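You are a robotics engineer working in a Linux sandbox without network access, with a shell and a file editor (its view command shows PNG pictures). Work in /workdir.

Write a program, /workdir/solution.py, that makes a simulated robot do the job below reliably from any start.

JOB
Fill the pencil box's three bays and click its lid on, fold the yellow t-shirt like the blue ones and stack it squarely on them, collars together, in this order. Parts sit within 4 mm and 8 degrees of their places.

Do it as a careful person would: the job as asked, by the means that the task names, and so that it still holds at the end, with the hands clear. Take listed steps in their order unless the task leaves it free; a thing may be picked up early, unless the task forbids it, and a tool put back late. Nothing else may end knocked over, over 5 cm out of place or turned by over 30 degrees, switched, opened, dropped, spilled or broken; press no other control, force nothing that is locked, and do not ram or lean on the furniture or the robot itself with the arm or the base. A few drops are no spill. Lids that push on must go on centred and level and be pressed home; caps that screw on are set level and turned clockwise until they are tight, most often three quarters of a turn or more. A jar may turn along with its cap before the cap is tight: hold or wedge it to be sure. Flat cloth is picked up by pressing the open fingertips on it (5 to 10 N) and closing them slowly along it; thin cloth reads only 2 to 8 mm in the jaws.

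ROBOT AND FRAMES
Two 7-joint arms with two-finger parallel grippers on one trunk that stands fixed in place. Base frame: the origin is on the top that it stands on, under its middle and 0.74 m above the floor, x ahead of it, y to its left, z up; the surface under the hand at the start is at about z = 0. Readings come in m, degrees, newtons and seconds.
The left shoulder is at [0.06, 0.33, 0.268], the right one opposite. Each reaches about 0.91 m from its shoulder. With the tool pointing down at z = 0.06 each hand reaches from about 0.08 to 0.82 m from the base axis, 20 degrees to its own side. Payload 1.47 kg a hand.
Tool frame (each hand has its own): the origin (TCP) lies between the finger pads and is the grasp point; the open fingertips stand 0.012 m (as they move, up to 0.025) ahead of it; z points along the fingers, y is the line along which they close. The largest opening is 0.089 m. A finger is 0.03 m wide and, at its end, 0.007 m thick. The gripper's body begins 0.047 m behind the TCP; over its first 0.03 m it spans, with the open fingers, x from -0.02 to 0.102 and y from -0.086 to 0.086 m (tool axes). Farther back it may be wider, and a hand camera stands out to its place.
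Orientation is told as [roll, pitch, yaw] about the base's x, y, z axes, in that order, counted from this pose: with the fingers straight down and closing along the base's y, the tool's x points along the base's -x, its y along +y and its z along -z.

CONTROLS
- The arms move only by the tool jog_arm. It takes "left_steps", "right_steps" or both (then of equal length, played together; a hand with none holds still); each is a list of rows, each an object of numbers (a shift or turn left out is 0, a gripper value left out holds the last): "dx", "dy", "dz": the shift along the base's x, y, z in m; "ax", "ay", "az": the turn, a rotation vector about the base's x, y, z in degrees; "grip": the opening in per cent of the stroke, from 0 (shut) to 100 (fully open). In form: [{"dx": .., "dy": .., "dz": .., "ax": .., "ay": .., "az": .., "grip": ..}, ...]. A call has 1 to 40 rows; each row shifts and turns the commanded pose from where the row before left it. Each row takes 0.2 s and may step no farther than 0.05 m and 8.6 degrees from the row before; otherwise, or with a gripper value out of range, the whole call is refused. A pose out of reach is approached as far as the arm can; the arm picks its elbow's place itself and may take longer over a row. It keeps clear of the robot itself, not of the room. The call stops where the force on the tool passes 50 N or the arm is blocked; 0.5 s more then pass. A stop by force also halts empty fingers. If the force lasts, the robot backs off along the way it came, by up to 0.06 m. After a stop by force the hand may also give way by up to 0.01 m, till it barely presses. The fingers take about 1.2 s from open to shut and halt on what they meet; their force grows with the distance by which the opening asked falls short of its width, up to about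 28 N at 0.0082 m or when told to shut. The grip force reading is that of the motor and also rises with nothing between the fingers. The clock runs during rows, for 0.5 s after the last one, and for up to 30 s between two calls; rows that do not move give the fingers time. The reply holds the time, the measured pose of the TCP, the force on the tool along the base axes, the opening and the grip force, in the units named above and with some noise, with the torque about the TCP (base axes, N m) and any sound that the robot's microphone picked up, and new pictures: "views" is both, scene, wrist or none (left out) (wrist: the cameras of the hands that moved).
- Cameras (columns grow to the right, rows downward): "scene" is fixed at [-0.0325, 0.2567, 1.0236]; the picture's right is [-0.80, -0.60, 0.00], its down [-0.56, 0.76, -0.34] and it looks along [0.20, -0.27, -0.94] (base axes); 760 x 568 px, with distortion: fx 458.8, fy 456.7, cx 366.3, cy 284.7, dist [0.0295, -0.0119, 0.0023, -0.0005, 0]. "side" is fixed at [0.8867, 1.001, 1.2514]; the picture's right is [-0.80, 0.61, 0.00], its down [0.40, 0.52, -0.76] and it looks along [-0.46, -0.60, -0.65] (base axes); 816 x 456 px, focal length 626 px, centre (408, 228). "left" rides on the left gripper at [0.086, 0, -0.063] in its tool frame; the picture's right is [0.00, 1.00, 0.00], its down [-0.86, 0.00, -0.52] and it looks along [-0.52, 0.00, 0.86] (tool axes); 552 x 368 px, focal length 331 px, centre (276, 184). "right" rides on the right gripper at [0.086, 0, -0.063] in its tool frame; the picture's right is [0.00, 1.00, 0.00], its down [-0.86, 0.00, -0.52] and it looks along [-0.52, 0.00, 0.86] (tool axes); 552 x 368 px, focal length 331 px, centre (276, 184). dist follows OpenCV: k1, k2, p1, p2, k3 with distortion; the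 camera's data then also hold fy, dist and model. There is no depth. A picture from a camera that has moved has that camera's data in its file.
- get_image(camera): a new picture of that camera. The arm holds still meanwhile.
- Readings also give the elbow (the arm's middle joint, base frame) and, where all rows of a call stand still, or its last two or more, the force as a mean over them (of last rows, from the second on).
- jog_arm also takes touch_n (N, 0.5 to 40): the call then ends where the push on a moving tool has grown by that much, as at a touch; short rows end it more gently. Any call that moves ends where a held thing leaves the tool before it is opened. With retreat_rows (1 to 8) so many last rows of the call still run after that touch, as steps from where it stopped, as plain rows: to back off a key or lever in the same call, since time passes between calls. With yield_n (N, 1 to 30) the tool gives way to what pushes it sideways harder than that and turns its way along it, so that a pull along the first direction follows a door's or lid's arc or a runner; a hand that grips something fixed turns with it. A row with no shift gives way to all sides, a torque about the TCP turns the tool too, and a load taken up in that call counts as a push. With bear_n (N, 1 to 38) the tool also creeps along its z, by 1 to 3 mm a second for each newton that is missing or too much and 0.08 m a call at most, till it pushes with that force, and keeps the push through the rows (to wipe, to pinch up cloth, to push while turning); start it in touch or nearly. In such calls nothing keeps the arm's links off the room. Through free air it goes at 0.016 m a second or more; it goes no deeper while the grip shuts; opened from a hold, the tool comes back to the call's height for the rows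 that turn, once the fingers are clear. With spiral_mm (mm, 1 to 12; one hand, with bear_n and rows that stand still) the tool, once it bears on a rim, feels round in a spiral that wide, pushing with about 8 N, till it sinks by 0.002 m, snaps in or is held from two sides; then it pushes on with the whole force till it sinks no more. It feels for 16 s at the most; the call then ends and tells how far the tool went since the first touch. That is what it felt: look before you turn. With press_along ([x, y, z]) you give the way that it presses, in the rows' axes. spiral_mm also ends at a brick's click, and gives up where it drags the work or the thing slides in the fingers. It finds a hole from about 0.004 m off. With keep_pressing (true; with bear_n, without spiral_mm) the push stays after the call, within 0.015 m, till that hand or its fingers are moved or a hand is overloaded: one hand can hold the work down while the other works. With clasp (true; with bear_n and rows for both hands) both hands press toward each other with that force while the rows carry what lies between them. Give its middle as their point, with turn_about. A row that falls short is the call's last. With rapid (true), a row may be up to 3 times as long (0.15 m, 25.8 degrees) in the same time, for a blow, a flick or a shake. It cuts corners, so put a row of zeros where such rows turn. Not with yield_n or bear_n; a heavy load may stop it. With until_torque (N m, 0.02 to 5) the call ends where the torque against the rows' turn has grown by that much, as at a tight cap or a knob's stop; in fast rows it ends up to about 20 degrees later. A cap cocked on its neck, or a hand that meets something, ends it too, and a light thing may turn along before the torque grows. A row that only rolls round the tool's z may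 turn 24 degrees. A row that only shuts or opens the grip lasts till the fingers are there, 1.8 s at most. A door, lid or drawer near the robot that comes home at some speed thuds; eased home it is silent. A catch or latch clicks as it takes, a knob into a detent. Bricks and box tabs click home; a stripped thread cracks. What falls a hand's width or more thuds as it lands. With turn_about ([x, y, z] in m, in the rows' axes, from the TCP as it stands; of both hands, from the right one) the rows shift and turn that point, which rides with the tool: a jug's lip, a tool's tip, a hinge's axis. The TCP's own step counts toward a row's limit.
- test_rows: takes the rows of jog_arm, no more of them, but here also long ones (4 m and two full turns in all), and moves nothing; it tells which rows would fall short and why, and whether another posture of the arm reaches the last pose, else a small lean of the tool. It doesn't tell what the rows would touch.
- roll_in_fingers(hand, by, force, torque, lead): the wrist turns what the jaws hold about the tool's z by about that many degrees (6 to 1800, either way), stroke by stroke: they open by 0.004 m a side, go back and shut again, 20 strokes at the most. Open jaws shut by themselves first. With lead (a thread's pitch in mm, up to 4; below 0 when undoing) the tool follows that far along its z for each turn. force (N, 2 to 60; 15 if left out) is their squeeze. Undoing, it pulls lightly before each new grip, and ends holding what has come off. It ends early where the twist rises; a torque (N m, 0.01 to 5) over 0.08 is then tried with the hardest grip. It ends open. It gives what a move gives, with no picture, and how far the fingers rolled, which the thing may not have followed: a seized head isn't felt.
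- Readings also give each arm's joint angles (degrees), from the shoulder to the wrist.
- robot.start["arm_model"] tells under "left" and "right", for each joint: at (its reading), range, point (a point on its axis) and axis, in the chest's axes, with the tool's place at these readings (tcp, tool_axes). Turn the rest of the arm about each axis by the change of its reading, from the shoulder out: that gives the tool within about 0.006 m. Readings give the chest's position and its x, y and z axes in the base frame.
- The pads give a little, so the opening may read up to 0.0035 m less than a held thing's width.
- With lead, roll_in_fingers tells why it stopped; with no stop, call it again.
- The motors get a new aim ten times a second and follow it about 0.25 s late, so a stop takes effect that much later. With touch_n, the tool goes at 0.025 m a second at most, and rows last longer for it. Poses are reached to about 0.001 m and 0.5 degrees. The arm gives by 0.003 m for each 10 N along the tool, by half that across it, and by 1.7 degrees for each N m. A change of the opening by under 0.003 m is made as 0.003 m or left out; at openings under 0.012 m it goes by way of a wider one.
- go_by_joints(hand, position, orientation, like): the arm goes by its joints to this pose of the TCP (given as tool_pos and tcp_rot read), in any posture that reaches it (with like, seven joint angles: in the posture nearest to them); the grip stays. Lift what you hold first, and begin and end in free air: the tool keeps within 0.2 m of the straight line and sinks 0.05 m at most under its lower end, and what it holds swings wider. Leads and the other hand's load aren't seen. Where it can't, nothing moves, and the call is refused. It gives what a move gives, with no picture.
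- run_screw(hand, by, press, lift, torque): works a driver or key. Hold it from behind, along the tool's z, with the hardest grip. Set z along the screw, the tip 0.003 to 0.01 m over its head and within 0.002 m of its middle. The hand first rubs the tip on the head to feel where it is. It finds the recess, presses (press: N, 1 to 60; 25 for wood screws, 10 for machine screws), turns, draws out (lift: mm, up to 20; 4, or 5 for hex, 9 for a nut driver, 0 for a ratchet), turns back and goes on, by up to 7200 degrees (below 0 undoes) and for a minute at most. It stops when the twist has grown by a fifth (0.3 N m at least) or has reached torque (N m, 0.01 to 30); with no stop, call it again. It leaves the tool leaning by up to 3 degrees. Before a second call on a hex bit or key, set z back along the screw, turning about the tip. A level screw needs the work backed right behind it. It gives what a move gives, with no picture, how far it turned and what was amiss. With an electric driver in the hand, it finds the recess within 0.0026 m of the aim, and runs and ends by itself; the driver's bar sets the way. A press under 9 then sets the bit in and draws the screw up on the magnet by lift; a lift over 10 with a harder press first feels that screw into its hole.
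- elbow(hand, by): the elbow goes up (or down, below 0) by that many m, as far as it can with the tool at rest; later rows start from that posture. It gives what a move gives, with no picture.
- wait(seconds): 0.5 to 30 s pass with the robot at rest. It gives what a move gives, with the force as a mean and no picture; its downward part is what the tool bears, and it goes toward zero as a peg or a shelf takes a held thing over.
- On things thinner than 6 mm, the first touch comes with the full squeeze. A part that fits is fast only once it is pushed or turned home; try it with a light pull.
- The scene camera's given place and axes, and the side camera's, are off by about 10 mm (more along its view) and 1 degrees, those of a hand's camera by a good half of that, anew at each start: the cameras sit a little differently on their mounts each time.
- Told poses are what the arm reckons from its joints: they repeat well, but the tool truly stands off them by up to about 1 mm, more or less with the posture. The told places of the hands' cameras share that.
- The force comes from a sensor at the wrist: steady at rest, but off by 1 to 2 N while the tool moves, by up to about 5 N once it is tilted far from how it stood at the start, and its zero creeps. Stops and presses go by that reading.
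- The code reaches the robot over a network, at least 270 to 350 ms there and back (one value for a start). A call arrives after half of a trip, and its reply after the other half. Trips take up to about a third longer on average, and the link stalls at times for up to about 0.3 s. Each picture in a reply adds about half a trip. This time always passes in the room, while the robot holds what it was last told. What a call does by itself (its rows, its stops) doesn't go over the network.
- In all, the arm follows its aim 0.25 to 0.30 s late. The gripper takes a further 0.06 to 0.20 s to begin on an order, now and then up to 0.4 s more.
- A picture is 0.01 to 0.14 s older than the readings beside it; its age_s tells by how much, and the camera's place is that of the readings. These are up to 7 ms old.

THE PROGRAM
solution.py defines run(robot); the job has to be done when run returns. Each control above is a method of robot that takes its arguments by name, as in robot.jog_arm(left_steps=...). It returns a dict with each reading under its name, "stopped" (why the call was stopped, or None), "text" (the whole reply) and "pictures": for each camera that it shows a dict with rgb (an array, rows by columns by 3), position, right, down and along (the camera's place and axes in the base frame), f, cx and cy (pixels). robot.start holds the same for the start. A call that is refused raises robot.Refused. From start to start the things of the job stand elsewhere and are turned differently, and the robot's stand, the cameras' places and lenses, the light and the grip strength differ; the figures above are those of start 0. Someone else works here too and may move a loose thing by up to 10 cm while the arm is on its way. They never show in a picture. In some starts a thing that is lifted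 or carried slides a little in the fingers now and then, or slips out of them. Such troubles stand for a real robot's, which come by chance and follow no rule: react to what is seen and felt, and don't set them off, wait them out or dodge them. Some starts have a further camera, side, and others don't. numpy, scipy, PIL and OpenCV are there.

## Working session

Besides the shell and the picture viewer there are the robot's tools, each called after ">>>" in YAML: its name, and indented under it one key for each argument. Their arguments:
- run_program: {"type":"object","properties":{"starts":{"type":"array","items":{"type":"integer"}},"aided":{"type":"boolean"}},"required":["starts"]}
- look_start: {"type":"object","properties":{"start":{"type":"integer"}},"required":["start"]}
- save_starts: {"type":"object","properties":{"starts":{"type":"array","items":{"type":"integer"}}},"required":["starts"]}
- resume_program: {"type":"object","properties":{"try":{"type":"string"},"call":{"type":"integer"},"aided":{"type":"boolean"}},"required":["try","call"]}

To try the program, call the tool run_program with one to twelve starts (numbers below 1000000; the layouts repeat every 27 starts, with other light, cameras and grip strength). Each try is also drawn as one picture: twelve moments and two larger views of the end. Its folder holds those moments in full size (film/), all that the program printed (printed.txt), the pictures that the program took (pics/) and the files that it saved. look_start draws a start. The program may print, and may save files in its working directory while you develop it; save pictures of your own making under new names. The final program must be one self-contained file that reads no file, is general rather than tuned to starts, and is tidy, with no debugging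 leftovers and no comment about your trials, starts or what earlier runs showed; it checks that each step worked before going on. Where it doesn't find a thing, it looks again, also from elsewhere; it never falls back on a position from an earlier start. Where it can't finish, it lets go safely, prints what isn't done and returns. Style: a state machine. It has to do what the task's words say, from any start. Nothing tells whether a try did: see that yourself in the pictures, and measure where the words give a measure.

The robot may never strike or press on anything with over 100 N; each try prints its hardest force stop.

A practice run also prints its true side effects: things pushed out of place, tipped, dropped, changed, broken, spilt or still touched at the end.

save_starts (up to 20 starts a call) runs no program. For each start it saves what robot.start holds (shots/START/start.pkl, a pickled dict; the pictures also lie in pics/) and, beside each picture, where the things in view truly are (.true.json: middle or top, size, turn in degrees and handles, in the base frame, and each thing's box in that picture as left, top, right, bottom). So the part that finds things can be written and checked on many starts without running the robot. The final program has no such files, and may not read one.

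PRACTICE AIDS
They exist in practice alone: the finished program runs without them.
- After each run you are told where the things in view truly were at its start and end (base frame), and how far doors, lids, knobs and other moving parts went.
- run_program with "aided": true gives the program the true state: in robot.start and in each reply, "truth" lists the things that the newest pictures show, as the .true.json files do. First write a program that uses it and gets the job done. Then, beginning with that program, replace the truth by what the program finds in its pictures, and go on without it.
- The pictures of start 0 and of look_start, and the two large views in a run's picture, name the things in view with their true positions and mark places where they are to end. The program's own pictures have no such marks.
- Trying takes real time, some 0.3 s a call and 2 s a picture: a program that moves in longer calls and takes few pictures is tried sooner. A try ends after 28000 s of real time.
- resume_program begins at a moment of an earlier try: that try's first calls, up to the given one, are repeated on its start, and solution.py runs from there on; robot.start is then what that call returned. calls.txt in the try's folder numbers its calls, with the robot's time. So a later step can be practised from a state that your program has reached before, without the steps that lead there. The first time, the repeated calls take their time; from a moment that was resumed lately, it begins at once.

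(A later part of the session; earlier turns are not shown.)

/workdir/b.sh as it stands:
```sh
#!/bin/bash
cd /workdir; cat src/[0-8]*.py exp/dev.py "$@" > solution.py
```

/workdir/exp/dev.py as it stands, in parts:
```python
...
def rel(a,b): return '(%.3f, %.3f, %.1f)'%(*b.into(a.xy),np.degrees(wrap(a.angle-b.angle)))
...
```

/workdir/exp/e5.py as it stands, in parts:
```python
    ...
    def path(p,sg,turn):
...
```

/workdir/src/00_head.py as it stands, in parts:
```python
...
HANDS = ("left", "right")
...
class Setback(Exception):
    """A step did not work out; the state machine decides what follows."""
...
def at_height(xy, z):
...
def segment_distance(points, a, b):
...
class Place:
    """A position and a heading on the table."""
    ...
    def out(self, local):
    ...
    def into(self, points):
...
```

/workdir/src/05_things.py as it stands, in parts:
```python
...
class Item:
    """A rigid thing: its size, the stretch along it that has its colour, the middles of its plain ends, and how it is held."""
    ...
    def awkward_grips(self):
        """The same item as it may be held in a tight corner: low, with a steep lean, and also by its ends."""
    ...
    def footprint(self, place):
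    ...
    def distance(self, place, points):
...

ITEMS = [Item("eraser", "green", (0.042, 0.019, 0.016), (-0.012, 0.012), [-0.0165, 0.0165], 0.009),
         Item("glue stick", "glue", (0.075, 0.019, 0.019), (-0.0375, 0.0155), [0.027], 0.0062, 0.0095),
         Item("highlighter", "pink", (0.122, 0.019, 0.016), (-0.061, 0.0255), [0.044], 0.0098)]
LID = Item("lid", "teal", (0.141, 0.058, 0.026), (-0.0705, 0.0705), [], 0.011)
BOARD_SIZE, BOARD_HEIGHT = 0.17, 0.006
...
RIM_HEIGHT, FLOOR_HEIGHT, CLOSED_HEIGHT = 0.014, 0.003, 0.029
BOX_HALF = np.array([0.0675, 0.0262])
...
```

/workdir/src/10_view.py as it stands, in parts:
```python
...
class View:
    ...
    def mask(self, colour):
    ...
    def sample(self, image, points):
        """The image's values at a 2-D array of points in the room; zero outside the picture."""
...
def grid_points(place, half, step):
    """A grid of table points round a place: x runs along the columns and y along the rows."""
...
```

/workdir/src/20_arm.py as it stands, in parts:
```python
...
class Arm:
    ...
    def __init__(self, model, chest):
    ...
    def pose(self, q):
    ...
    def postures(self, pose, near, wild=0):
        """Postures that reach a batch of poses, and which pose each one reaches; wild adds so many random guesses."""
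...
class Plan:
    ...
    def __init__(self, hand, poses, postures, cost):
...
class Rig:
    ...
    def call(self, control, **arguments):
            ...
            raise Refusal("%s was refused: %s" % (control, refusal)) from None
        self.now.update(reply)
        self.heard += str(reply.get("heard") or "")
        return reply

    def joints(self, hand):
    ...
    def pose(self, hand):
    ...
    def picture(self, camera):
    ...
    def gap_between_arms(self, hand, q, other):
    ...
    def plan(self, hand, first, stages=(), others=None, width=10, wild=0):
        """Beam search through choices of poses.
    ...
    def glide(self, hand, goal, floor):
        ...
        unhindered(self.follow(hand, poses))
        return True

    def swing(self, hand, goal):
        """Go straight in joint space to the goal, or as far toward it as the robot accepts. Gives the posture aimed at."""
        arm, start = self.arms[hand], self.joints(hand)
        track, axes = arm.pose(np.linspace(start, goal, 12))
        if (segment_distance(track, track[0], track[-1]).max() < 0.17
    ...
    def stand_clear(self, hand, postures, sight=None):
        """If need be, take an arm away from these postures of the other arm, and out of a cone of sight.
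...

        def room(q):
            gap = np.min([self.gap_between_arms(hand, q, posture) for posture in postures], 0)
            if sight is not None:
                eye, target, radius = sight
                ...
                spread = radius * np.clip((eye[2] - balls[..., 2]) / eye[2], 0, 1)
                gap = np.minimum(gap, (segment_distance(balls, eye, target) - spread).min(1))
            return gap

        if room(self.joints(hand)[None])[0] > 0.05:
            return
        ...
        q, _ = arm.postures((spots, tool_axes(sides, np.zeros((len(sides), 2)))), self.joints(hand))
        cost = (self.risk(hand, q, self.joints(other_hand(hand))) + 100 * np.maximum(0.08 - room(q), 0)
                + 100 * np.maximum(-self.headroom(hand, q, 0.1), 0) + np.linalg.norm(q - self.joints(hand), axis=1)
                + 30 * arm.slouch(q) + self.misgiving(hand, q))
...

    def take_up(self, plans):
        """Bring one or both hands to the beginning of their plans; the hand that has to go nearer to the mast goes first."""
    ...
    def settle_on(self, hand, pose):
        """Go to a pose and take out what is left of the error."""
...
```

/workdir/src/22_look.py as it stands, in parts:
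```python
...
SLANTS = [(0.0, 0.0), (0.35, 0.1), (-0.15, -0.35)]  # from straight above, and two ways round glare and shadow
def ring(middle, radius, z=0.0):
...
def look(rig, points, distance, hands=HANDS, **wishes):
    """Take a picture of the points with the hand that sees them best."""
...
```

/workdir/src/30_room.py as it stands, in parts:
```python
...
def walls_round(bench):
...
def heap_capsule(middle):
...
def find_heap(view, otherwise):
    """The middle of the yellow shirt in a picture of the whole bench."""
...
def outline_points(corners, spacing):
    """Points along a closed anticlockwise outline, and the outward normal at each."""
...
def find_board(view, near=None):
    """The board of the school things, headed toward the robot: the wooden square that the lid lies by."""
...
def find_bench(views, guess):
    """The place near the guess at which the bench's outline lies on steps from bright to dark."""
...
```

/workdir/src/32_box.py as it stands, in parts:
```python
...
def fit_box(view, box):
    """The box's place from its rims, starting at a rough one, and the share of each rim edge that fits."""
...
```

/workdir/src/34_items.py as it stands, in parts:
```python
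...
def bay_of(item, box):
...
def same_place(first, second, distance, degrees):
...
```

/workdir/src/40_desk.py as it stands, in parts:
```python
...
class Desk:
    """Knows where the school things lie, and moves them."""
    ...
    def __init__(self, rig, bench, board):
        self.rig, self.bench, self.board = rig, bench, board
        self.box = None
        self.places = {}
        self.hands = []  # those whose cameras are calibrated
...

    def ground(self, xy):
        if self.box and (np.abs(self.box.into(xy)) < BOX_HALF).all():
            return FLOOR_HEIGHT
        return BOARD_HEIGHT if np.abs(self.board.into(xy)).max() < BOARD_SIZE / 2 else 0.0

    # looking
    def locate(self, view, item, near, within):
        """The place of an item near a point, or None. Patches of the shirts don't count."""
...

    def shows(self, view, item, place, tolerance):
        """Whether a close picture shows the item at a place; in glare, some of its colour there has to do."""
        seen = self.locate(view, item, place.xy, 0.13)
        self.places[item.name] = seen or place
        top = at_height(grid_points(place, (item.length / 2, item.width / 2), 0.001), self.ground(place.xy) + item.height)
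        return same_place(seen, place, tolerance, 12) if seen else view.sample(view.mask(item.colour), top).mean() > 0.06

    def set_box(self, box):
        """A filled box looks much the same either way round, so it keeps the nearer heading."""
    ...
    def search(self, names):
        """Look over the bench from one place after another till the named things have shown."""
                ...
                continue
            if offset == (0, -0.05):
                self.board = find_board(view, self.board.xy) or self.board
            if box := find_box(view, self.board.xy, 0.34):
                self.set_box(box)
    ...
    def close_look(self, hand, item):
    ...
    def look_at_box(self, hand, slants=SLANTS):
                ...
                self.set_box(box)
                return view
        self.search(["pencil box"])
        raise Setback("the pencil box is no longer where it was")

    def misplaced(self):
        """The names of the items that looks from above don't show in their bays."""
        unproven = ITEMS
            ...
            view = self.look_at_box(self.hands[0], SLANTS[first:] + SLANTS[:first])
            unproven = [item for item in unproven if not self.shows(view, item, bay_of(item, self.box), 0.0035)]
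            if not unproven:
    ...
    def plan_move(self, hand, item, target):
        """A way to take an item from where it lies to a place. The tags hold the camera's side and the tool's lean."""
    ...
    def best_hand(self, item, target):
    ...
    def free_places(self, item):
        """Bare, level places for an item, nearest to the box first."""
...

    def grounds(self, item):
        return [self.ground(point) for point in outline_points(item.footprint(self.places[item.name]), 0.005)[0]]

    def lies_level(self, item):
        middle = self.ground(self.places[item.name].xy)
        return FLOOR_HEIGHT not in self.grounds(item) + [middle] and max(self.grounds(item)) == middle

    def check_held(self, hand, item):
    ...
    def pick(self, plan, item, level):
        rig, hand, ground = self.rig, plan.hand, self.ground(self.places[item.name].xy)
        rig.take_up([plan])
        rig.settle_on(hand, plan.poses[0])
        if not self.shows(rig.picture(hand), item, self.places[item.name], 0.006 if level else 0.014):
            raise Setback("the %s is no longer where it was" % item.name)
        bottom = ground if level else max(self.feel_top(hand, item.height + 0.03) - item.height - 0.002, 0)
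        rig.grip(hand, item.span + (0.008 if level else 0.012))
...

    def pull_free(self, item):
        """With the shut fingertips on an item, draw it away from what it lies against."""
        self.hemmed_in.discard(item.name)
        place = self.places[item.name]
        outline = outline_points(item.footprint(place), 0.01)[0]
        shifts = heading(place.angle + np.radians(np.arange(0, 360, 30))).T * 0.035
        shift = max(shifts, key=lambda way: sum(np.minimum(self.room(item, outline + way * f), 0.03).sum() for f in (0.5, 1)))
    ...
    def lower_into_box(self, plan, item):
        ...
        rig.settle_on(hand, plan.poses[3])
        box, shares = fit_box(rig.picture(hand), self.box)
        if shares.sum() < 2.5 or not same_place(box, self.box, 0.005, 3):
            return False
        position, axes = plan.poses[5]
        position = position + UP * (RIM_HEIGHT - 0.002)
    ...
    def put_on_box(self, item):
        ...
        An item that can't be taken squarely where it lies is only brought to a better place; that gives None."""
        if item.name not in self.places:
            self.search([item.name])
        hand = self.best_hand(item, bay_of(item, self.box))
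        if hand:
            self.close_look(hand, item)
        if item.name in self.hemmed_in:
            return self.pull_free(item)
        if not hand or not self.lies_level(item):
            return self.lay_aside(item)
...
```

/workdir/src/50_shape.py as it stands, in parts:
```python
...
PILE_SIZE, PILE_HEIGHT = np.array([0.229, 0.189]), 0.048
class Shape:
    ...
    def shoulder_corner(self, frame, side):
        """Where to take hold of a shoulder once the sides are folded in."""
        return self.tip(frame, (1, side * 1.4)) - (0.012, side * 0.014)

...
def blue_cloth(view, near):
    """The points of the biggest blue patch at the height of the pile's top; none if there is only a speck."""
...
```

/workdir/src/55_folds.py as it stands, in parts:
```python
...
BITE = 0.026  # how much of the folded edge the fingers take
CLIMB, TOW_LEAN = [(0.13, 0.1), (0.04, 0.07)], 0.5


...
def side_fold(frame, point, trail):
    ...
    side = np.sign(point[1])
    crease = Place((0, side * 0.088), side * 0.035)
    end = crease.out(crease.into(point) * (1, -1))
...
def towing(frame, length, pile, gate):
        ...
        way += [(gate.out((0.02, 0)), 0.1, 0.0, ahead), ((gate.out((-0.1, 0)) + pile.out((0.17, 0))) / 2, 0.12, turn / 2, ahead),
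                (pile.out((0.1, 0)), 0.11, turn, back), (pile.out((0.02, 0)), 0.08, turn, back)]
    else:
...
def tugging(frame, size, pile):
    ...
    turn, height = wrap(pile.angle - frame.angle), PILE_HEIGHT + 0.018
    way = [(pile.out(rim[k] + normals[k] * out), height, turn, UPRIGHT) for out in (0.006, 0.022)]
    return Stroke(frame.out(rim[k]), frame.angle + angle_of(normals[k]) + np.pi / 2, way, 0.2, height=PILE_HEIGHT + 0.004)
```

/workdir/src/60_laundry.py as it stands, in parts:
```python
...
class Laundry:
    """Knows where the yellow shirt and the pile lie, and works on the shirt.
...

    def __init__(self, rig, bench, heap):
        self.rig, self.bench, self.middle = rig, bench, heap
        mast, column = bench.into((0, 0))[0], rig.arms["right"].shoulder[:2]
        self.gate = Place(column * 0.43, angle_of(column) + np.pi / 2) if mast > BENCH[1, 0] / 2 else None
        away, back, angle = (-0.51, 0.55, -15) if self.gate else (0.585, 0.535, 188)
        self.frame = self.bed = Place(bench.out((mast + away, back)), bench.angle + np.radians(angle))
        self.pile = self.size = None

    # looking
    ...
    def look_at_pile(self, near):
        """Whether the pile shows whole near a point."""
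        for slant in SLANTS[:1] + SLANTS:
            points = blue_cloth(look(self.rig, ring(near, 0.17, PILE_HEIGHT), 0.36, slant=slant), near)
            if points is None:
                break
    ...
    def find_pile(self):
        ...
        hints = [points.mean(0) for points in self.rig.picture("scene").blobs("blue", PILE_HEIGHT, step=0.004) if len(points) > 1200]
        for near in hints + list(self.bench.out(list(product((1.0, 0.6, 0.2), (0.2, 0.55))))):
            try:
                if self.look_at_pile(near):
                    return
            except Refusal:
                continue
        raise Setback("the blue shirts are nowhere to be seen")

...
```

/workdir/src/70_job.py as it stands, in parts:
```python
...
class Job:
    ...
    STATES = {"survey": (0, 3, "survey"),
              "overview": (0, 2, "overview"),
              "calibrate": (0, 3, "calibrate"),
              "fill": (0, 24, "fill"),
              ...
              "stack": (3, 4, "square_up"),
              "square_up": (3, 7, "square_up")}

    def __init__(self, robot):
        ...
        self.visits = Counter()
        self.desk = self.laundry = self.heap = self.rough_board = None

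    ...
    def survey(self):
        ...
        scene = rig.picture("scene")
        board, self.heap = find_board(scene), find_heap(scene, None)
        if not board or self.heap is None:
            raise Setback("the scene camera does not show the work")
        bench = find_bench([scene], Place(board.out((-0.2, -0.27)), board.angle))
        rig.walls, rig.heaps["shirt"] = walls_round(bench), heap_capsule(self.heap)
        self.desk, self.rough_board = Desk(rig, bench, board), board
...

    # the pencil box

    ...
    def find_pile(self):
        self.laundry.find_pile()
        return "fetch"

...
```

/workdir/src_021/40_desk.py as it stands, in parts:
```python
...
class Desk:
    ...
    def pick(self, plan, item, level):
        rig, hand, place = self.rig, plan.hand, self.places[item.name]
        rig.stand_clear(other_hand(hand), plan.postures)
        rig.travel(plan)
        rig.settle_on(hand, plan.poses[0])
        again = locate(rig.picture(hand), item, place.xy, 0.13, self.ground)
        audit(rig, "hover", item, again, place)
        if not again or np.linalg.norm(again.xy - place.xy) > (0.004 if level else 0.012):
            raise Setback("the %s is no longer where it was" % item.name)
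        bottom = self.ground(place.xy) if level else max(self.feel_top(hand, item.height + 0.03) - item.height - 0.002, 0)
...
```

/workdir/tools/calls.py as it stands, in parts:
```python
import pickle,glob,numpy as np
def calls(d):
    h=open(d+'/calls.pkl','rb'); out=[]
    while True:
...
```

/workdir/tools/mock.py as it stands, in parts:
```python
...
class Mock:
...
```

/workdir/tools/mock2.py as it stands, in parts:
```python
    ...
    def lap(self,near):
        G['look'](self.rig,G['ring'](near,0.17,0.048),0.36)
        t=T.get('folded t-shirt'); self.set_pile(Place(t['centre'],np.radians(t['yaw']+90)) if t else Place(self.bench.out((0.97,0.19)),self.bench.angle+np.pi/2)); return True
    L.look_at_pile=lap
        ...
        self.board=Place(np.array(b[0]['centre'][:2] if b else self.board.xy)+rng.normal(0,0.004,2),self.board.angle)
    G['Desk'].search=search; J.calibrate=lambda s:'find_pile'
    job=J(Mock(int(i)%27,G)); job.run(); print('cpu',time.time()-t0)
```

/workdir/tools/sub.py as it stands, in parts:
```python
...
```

View /workdir/view/a.png

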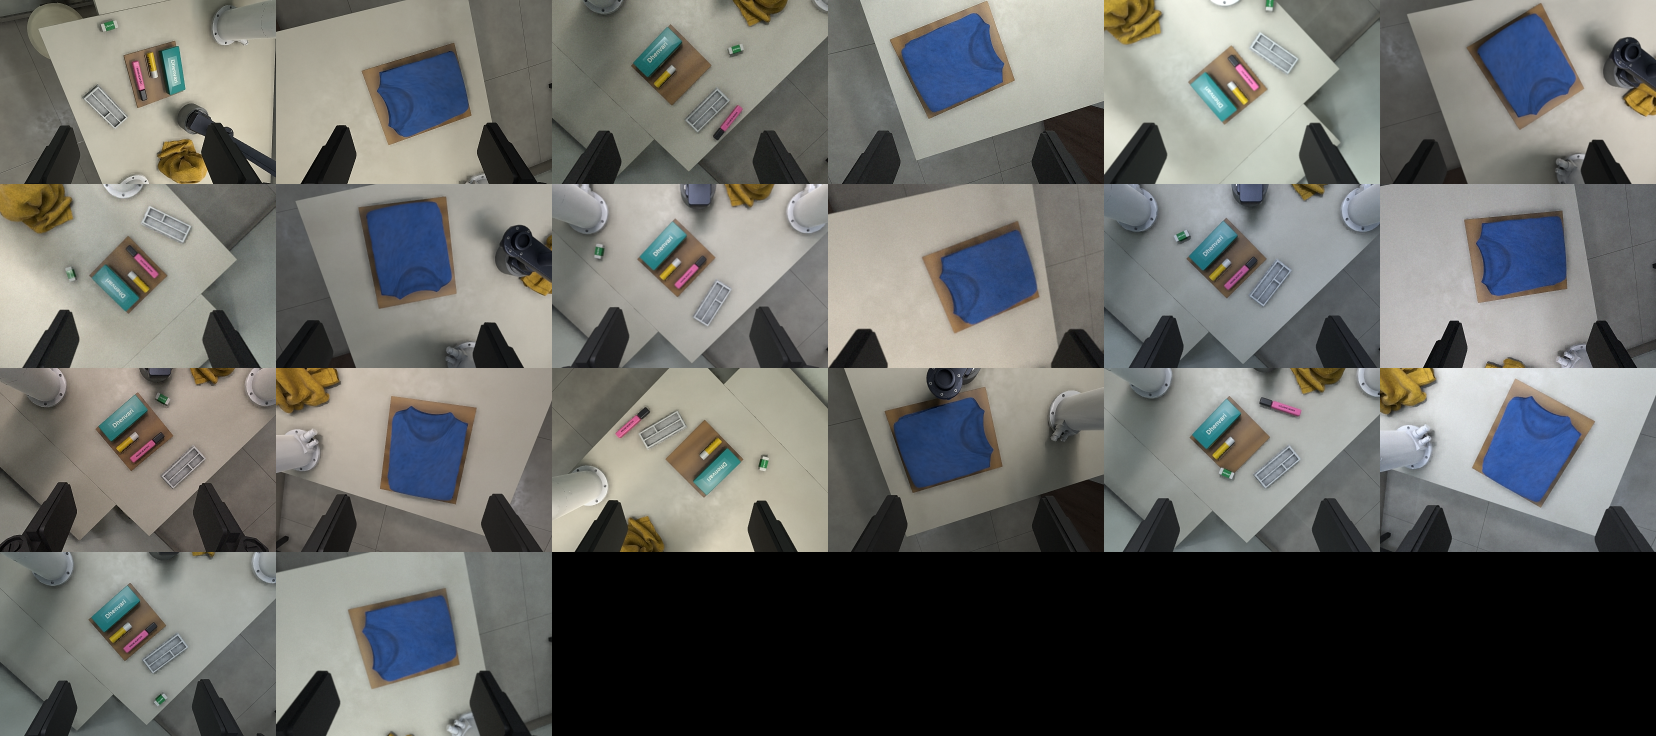

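```bash
cd /workdir && rm -f view/a.png; sed -n 1,40p tools/shots.py; python3 - <<'E'
exec(open('/workdir/tools/off.py').read())
d='runs/022_start21'; C=calls(d); J=load(d,'*_fill'); rig=J.rig
now={}
for c,a,r in C[:42]: now.update(r)
rig.now=now
item=ITEMS[0]; D=J.desk
print(D.places, D.box)
for it,t in product([item,*item.awkward_grips()],D.free_places(item)):
    h=D.best_hand(it,t)
    if h: break
p=D.plan_move(h,it,t); print(h,t,[x[0] for x in p.poses])
print([rig.gap_between_arms('right',rig.joints('right')[None],q) for q in p.postures])
rig.travel=lambda plan:print('goal',rig.arms['right'].pose(plan.postures[0][None])[0],[rig.gap_between_arms('right',plan.postures[0][None],q) for q in p.postures])
rig.stand_clear('right',p.postures)
print(np.degrees(p.postures))
for c,a,r in C[42:58]: now.update(r)
print(np.degrees(rig.joints('left')),np.degrees(rig.joints('right')),rig.gap_between_arms('right',rig.joints('right')[None],rig.joints('left')))
E
```

```text
import sys,glob,os,cv2,numpy as np
sys.path.insert(0,'/workdir/tools')
from cam import *
from calls import calls
def shots(d):
    """[(file, picture, truth dict)] for the get_image calls of hand cameras"""
    C=[(a['camera'],r) for c,a,r in calls(d) if c=='get_image' and a['camera'] in('left','right')]
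    F=[f for f in sorted(glob.glob(d+'/pics/*_left.png')+glob.glob(d+'/pics/*_right.png')) if not os.path.exists(f.rsplit('_',1)[0]+'_scene.png')]
    return [(f,loadpic(f),{t['name']:t for t in r.get('truth',[])}) for f,(h,r) in zip(F[len(F)-len(C):],C)]
def plan_view(p,c,a,half,size,z=0.004):
    R=np.array([[np.cos(a),-np.sin(a)],[np.sin(a),np.cos(a)]])
    X,Y=np.meshgrid(np.linspace(-half,half,size),np.linspace(half,-half,size))
    W=np.stack([X,Y],-1)@R.T+c
    uv=proj(p,np.dstack([W,0*X+z])).astype(np.float32)-0.5
    im=cv2.remap(p['rgb'],uv[...,0],uv[...,1],cv2.INTER_CUBIC)[:,:,::-1].copy()
    def px(P):
        q=(np.array(P[:2])-c)@R; return int((q[0]+half)/2/half*size),int((half-q[1])/2/half*size)
    return im,px
def tile(ims,cols,out):
    while len(ims)%cols: ims.append(ims[0]*0)
    cv2.imwrite(out,np.vstack([np.hstack(ims[k:k+cols]) for k in range(0,len(ims),cols)]))
{'eraser': (0.179, -0.298, -11.2), 'glue stick': (0.233, -0.083, 135.0), 'highlighter': (0.241, -0.022, 136.3), 'lid': (0.165, -0.102, -44.5)} (0.338, 0.045, 148.1)
left (0.374, -0.061, 148.1) [array([ 0.191, -0.237,  0.105]), array([ 0.179, -0.295,  0.03 ]), array([ 0.191, -0.237,  0.105]), array([ 0.331, -0.131,  0.105]), array([ 0.376, -0.059,  0.07 ]), array([ 0.376, -0.059,  0.035]), array([ 0.376, -0.059,  0.105])]
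[array([0.039]), array([0.017]), array([0.039]), array([-0.024]), array([0.048]), array([0.073]), array([0.03])]
goal [[ 0.405 -0.041  0.35 ]] [array([0.039]), array([0.017]), array([0.039]), array([-0.024]), array([0.048]), array([0.073]), array([0.03])]
[[ 30.589  26.475  44.508 128.834   1.437   2.433 144.48 ]
 [ 50.196  41.539  28.076 115.319  -1.535  -2.524 147.484]
 [ 30.341  26.574  44.645 128.839   0.586   2.43  145.162]
 [-13.14   40.236  66.763 124.434  -7.022  28.614 108.705]
 [-23.693  43.348  65.336 127.561  -9.228  30.057  99.687]
 [-19.587  46.673  59.842 127.251 -11.374  26.128  98.885]
 [-27.889  40.293  70.971 127.204  -6.795  34.232 100.293]]
[  1.8  32.   61.5 129.6   2.9  14.6 119. ] [ 146.7   14.6 -115.6  102.6   13.3   84.1   82.9] [0.01]
```

```bash
cd /workdir && python3 - <<'E'
exec(open('/workdir/tools/off.py').read())
ims=[]
for d in dirs('022'):
    C=calls(d)
    try: J=load(d,'*_cover')
    except IndexError: continue
    n0=int(sorted(glob.glob(d+'/state_*_cover.pkl'))[0].split('state_')[1][:3])
    for n,(c,a,r) in enumerate(C,1):
        if n>n0 and c=='get_image' and a['camera']!='scene' and 0.05<C[n-2][2].get(a['camera']+'_gripper_width')<0.062:
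            f,p,_=pic(d,n); v=view_of(J,f,p)
            b,sh=fit_box(v,J.desk.box)
            cs=[v.sample(v.mask(it.colour),at_height(grid_points(bay_of(it,J.desk.box),(it.length/2,it.width/2),0.001),0.003+it.height)).mean() for it in ITEMS]
            print(d[-8:],n,'%.1f'%sh.sum(),rel(b,J.desk.box),np.array(cs),[(lambda s:s and rel(s,bay_of(it,J.desk.box)))(J.desk.locate(v,it,bay_of(it,J.desk.box).xy,0.13)) for it in ITEMS])
            ims.append(cv2.resize(p['rgb'],None,fx=.5,fy=.5))
while len(ims)%4: ims.append(0*ims[0])
cv2.imwrite('/workdir/view/a.png',np.vstack([np.hstack(ims[i:i+4]) for i in range(0,len(ims),4)])[...,::-1])
E
```

```text
2_start1 181 6.0 (0.000, -0.000, 0.0) [0.556 0.537 0.646] [None, '(0.001, -0.002, -0.2)', '(0.001, -0.001, 0.0)']
_start11 288 4.9 (0.001, 0.001, 0.3) [0.478 0.541 0.516] [None, '(0.002, -0.001, 0.3)', '(0.039, -0.002, 0.3)']
_start12 181 5.5 (-0.000, 0.000, -0.2) [0.519 0.531 0.472] [None, '(0.001, -0.001, -0.6)', '(0.001, -0.005, -3.3)']
_start13 191 3.3 (0.000, 0.001, 0.0) [0.456 0.531 0.533] [None, '(0.001, -0.001, 0.1)', '(0.001, -0.003, -2.9)']
_start21 241 3.3 (-0.001, -0.000, 0.0) [0.514 0.507 0.199] [None, '(-0.023, -0.003, 179.2)', None]
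_start21 277 3.4 (-0.001, 0.000, 0.0) [0.495 0.508 0.221] [None, '(-0.001, -0.003, -0.3)', None]
_start22 213 6.0 (-0.000, -0.000, -0.1) [0.549 0.571 0.637] [None, '(-0.021, -0.002, 179.9)', '(0.001, -0.001, -0.1)']
_start23 223 6.2 (0.000, -0.000, 0.2) [0.523 0.477 0.677] [None, None, '(0.000, -0.002, 0.4)']
_start26 171 5.2 (-0.000, 0.000, 0.2) [0.525 0.55  0.625] ['(-0.003, -0.003, 0.0)', '(-0.003, -0.002, 0.0)', '(-0.001, -0.001, -179.7)']
_start33 179 4.0 (0.000, -0.001, -0.4) [0.246 0.176 0.643] [None, None, '(0.002, 0.002, -179.4)']
2_start5 192 6.0 (0.000, 0.000, -0.0) [0.133 0.503 0.45 ] [None, '(-0.021, -0.002, 179.3)', '(0.000, -0.006, -2.5)']
```

View /workdir/view/a.png

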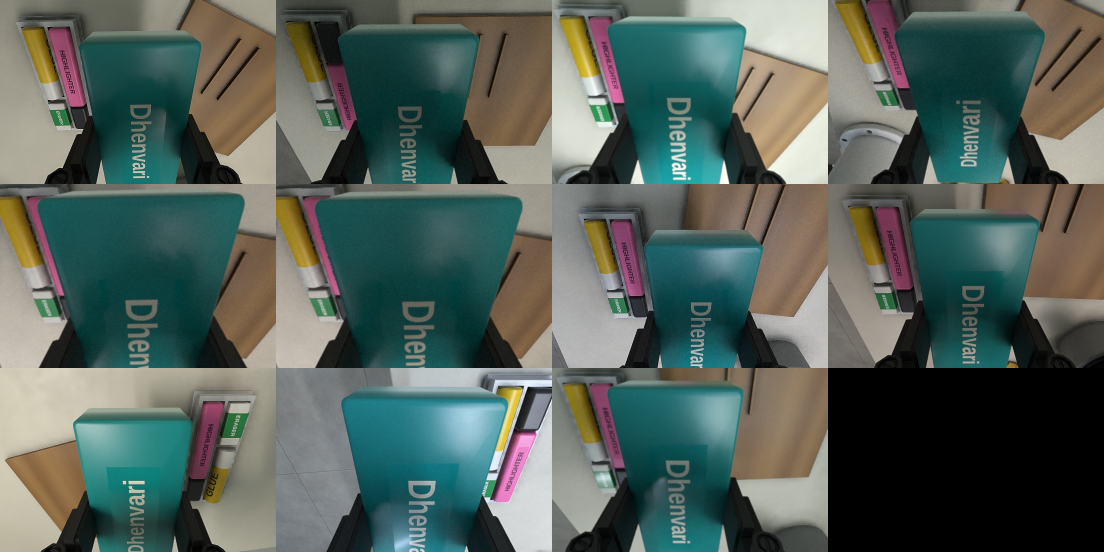

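```bash
cd /workdir && cp -r src src_bak22 && python3 - <<'E'
import sys; sys.path.insert(0,'tools')
from sub import sub
# stand_clear
sub('20_arm.py','''        def room(q):
            gap = np.min([self.gap_between_arms(hand, q, posture) for posture in postures], 0)
''','''        def room(q):
            gaps = [self.gap_between_arms(hand, q, posture) for posture in postures]
''')
sub('20_arm.py','''                gap = np.minimum(gap, (segment_distance(balls, eye, target) - spread).min(1))
            return gap

        if room(self.joints(hand)[None])[0] > 0.05:''','''                gaps.append((segment_distance(balls, eye, target) - spread).min(1))
            return np.array(gaps)

        if room(self.joints(hand)[None]).min() > 0.05:''')
sub('20_arm.py','100 * np.maximum(0.08 - room(q), 0)\n','100 * np.maximum(0.08 - room(q), 0).sum(0)\n')
sub('20_arm.py','''        self.now.update(reply)
''','''        if "out of reach" in reply.get("text", ""):
            reply["stopped"] = reply["stopped"] or "a pose was out of reach"
        self.now.update(reply)
''')
# desk
sub('40_desk.py','''    def ground(self, xy):
        if self.box and (np.abs(self.box.into(xy)) < BOX_HALF).all():
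            return FLOOR_HEIGHT
        return BOARD_HEIGHT if np.abs(self.board.into(xy)).max() < BOARD_SIZE / 2 else 0.0
''','''    def ground(self, xy, margin=0.0):
        """The height of what things lie on at a point; the board counts as larger by the margin."""
        if self.box and (np.abs(self.box.into(xy)) < BOX_HALF).all():
            return FLOOR_HEIGHT
        return BOARD_HEIGHT if np.abs(self.board.into(xy)).max() < BOARD_SIZE / 2 + margin else 0.0
''')
sub('40_desk.py','''    def shows(self, view, item, place, tolerance):
        """Whether a close picture shows the item at a place; in glare, some of its colour there has to do."""
        seen = self.locate(view, item, place.xy, 0.13)
        self.places[item.name] = seen or place
        top = at_height(grid_points(place, (item.length / 2, item.width / 2), 0.001), self.ground(place.xy) + item.height)
        return same_place(seen, place, tolerance, 12) if seen else view.sample(view.mask(item.colour), top).mean() > 0.06
''','''    def tints_bay(self, view, item):
        top = grid_points(bay_of(item, self.box), (item.length / 2, item.width / 2), 0.001)
        return view.sample(view.mask(item.colour), at_height(top, FLOOR_HEIGHT + item.height)).mean() > 0.06

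    def shows_in_bay(self, view, item):
        """Whether a close picture shows the item in its bay; in glare, some of its colour there has to do."""
        bay = bay_of(item, self.box)
        seen = self.locate(view, item, bay.xy, 0.13)
        self.places[item.name] = seen or bay
        return same_place(seen, bay, 0.0035, 12) if seen else self.tints_bay(view, item)
''')
sub('40_desk.py','''if not self.shows(view, item, bay_of(item, self.box), 0.0035)]''','''if not self.shows_in_bay(view, item)]''')
sub('40_desk.py','''        self.box = None
''','''        self.box = self.overview = None
''')
sub('40_desk.py','''                self.board = find_board(view, self.board.xy) or self.board
''','''                self.overview, self.board = view, find_board(view, self.board.xy) or self.board
''')
sub('40_desk.py','''    def grounds(self, item):
        return [self.ground(point) for point in outline_points(item.footprint(self.places[item.name]), 0.005)[0]]

    def lies_level(self, item):
        middle = self.ground(self.places[item.name].xy)
        return FLOOR_HEIGHT not in self.grounds(item) + [middle] and max(self.grounds(item)) == middle
''','''    def outline(self, item):
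        return outline_points(item.footprint(self.places[item.name]), 0.005)[0]

    def lies_level(self, item):
        middle, grounds = self.ground(self.places[item.name].xy), [self.ground(point, 0.003) for point in self.outline(item)]
        return FLOOR_HEIGHT not in grounds + [middle] and max(grounds) == middle
''')
sub('40_desk.py','''        rig, hand, ground = self.rig, plan.hand, self.ground(self.places[item.name].xy)
        rig.take_up([plan])
        rig.settle_on(hand, plan.poses[0])
        if not self.shows(rig.picture(hand), item, self.places[item.name], 0.006 if level else 0.014):
            raise Setback("the %s is no longer where it was" % item.name)
        bottom = ground if level else''','''        rig, hand, place = self.rig, plan.hand, self.places[item.name]
        rig.take_up([plan])
        rig.settle_on(hand, plan.poses[0])
        seen = self.locate(rig.picture(hand), item, place.xy, 0.13)
        if seen and level and not same_place(seen, place, 0.006, 12):
            self.places[item.name] = seen
            raise Setback("the %s is no longer where it was" % item.name)
        bottom = self.ground(place.xy) if level else''')
sub('40_desk.py','''    def pull_free(self, item):
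        """With the shut fingertips on an item, draw it away from what it lies against."""
        self.hemmed_in.discard(item.name)
        place = self.places[item.name]
        outline = outline_points(item.footprint(place), 0.01)[0]
''','''    def make_room(self, item):
        """Part an item from what it lies against, if anything. One that lies in its cradle stays, and its neighbour goes."""
        self.hemmed_in.discard(item.name)
        outline = self.outline(item)
        if self.room(item, outline).min() > 0.022:
            return
        if item is GLUE and self.ground(self.places[item.name].xy) == BOARD_HEIGHT:
            loose = [other for other in ITEMS + [LID] if other.name in self.places.keys() - self.seated - {item.name}]
            item = min(loose, key=lambda other: other.distance(self.places[other.name], outline).mean())
        self.pull_away(item)

    def pull_away(self, item):
        """With the shut fingertips on an item, draw it to where it has more room."""
        place, outline = self.places[item.name], self.outline(item)
''')
sub('40_desk.py','''        if item.name not in self.places:
            self.search([item.name])
        hand = self.best_hand(item, bay_of(item, self.box))
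        if hand:
            self.close_look(hand, item)
        if item.name in self.hemmed_in:
            return self.pull_free(item)
''','''        if item.name not in self.places.keys() - self.hemmed_in:
            self.search([item.name])
        if item.name in self.hemmed_in:
            self.make_room(item)
        hand = self.best_hand(item, bay_of(item, self.box))
        if hand:
            self.close_look(hand, item)
''')
sub('40_desk.py','''        box, shares = fit_box(rig.picture(hand), self.box)
        if shares.sum() < 2.5 or not same_place(box, self.box, 0.005, 3):
            return False
''','''        if not self.box_is_there(rig.picture(hand)):
            return False
''')
sub('40_desk.py','''    def set_box(self, box):''','''    def box_is_there(self, view):
        """Whether a picture taken past a held thing shows the box's rims, or all its filling, where they were."""
        box, shares = fit_box(view, self.box)
        return shares.sum() > 2.5 and same_place(box, self.box, 0.005, 3) or all(self.tints_bay(view, item) for item in ITEMS)

    def set_box(self, box):''')
sub('05_things.py','''ITEMS = [Item("eraser", "green", (0.042, 0.019, 0.016), (-0.012, 0.012), [-0.0165, 0.0165], 0.009),
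         Item("glue stick", "glue", (0.075, 0.019, 0.019), (-0.0375, 0.0155), [0.027], 0.0062, 0.0095),
         Item("highlighter", "pink", (0.122, 0.019, 0.016), (-0.061, 0.0255), [0.044], 0.0098)]
''','''ERASER = Item("eraser", "green", (0.042, 0.019, 0.016), (-0.012, 0.012), [-0.0165, 0.0165], 0.009)
GLUE = Item("glue stick", "glue", (0.075, 0.019, 0.019), (-0.0375, 0.0155), [0.027], 0.0062, 0.0095)
HIGHLIGHTER = Item("highlighter", "pink", (0.122, 0.019, 0.016), (-0.061, 0.0255), [0.044], 0.0098)
ITEMS = [ERASER, GLUE, HIGHLIGHTER]
''')
# job
sub('70_job.py','''              "overview": (0, 2, "overview"),
              "calibrate": (0, 3, "calibrate"),''','''              "overview": (0, 5, "overview"),
              "calibrate": (0, 3, "overview"),''')
sub('70_job.py','self.desk = self.laundry = self.heap = self.rough_board = None','self.desk = self.laundry = None')
sub('70_job.py','''        board, self.heap = find_board(scene), find_heap(scene, None)
        if not board or self.heap is None:''','''        board, heap = find_board(scene), find_heap(scene, None)
        if not board or heap is None:''')
s=open('src/70_job.py').read()
a=s.index('        rig.walls, rig.heaps["shirt"]'); b=s.index('    # the pencil box')
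s=s[:a]+'''        rig.walls, rig.heaps["shirt"] = walls_round(bench), heap_capsule(heap)
        self.desk, self.laundry = Desk(rig, bench, board), Laundry(rig, heap)
        return "overview"

    def refit_bench(self, views):
        self.desk.bench = find_bench(views, self.desk.bench)
        self.rig.walls = walls_round(self.desk.bench)

    def overview(self):
        """Find the school things, and once more when the hands' cameras are calibrated."""
        desk = self.desk
        desk.search(["pencil box"] + [item.name for item in ITEMS + [LID]])
        self.refit_bench([desk.overview])
        return "fill" if len(desk.hands) == 2 or desk.hands and self.visits["calibrate"] > 1 else "calibrate"

    def calibrate(self):
        for hand in HANDS:
            if hand not in self.desk.hands:
                self.desk.calibrate(hand)
        return "overview"

'''+s[b:]
open('src/70_job.py','w').write(s)
sub('70_job.py','''        self.laundry.find_pile()
''','''        self.refit_bench([self.desk.overview, self.laundry.find_pile(self.desk.bench)])
        self.laundry.choose_bed(self.desk.bench)
''')
sub('60_laundry.py','''    def __init__(self, rig, bench, heap):
        self.rig, self.bench, self.middle = rig, bench, heap
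        mast, column = bench.into((0, 0))[0], rig.arms["right"].shoulder[:2]
''','''    def __init__(self, rig, heap):
        self.rig, self.middle = rig, heap
        self.bench = self.gate = self.bed = self.pile = self.frame = self.size = None

    def choose_bed(self, bench):
        self.bench = bench
        mast, column = bench.into((0, 0))[0], self.rig.arms["right"].shoulder[:2]
''')
sub('60_laundry.py','''        self.pile = self.size = None
''','')
sub('60_laundry.py','''        """Whether the pile shows whole near a point."""
        for slant in SLANTS[:1] + SLANTS:
            points = blue_cloth(look(self.rig, ring(near, 0.17, PILE_HEIGHT), 0.36, slant=slant), near)
''','''        """A picture that shows the whole pile near a point, or None."""
        for slant in SLANTS[:1] + SLANTS:
            view = look(self.rig, ring(near, 0.17, PILE_HEIGHT), 0.36, slant=slant)
            points = blue_cloth(view, near)
''')
sub('60_laundry.py','''                return True
            near = points.mean(0)
        return False

    def find_pile(self):
        """Look where the scene camera shows blue cloth, and then along the bench."""''','''                return view
            near = points.mean(0)
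        return None

    def find_pile(self, bench):
        """Look where the scene camera shows blue cloth, and then along the bench. Gives a picture of the pile."""''')
sub('60_laundry.py','''list(self.bench.out(list(product((1.0, 0.6, 0.2), (0.2, 0.55))))):
            try:
                if self.look_at_pile(near):
                    return
            except Refusal:
                continue
''','''list(bench.out(list(product((1.0, 0.6, 0.2), (0.2, 0.55))))):
            with suppress(Refusal):
                if view := self.look_at_pile(near):
                    return view
''')
# cloth
sub('55_folds.py','CLIMB, TOW_LEAN = [(0.13, 0.1), (0.04, 0.07)], 0.5\n','CLIMB, TOW_LEAN = [(0.13, 0.11), (0.0, 0.11)], 0.75\n')
sub('55_folds.py','''                (pile.out((0.1, 0)), 0.11, turn, back), (pile.out((0.02, 0)), 0.08, turn, back)]''','''                (pile.out((0.1, 0)), 0.12, turn, back), (pile.out((0.0, 0)), 0.11, turn, back)]''')
sub('55_folds.py','for out in (0.006, 0.022)]','for out in (0.0, 0.016)]')
sub('55_folds.py','side * 0.035)','side * 0.045)')
sub('50_shape.py','(1, side * 1.4)','(1, side * 2.0)')
E
grep -n "LID\b" src/40_desk.py | head -3; sed -i "s/^tap(Laundry,'__init__','BENCH'.*/tap(None,'find_bench','BENCH',lambda b,*a:[b.into((0,0)),round(np.degrees(b.angle),1)]); tap(None,'find_board','BOARD'); tap(Desk,'pull_away','PULL',lambda r,d,i:[i])/" exp/dev.py
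python3 - <<'E'
s=open('/workdir/tools/mock2.py').read()
s=s.replace("G['Desk'].search=search; J.calibrate=lambda s:'find_pile'","G['Desk'].search=search; J.calibrate=lambda s:'find_pile'; J.refit_bench=lambda s,v:None")
s=s.replace("Place(self.bench.out((0.97,0.19)),self.bench.angle+np.pi/2)","Place(job.desk.bench.out((0.97,0.19)),job.desk.bench.angle+np.pi/2)")
open('/workdir/tools/mock2.py','w').write(s)
E
./b.sh && (timeout 500 python3 tools/mock2.py 12 13 17 26 > /tmp/m1.txt 2>&1 & timeout 500 python3 tools/mock2.py 1 21 5 9 > /tmp/m2.txt 2>&1; wait; cat /tmp/m1.txt /tmp/m2.txt | grep -E "^(=====|SETBACK|ERROR|Not|Done|cpu|Trace)|Error" ; grep -A1 "STATE stack" /tmp/m1.txt /tmp/m2.txt | grep PLANS)
```

```text
61:        found = {item.name: place for item in ITEMS + [LID] if (place := self.locate(view, item, self.board.xy, within))}
167:        gaps = [along, back, BENCH[2, 1] - back, LID.distance(self.box, spots)]
168:        gaps += [other.distance(self.places[other.name], spots) for other in ITEMS + [LID]
===== 12
Done.
cpu 16.91254734992981
===== 13
Done.
cpu 14.219423532485962
===== 17
Done.
cpu 13.843555450439453
===== 26
Done.
cpu 13.716862440109253
===== 1
Done.
cpu 30.070810556411743
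===== 21
Done.
cpu 19.310065746307373
===== 5
Done.
cpu 23.392305612564087
===== 9
Done.
cpu 20.676769018173218
/tmp/m1.txt-PLANS [('r', 1.3, 0, [12, 12, 17, 16, 45, 45, 45, 45])]
/tmp/m1.txt-PLANS [('r', 1.4, 0, [12, 12, 17, 9, 45, 45, 45, 45])]
/tmp/m1.txt-PLANS [('r', 1.4, 0, [12, 12, 17, 9, 45, 45, 45, 30])]
/tmp/m1.txt-PLANS [('r', 1.6, 0, [12, 12, 17, 5, 24, 45, 45, 45])]
/tmp/m2.txt-PLANS [('l', 0.2, 0, [0, 17, 42, 42, 42, 42])]
/tmp/m2.txt-PLANS [('l', 0.2, 0, [0, 17, 42, 42, 42, 42])]
/tmp/m2.txt-PLANS [('l', 0.3, 0, [0, 17, 42, 42, 42, 42])]
/tmp/m2.txt-PLANS [('l', 0.3, 0, [0, 17, 30, 46, 46, 60])]
```

```bash
cd /workdir && python3 - <<'E'
import sys; sys.path.insert(0,'tools')
from sub import sub
sub('40_desk.py','if offset == (0, -0.05):','if offset == (0, -0.05) or not self.overview:')
sub('70_job.py','"square_up": (3, 7,','"square_up": (3, 5,')
E
./b.sh
```

```text
(no output)
```

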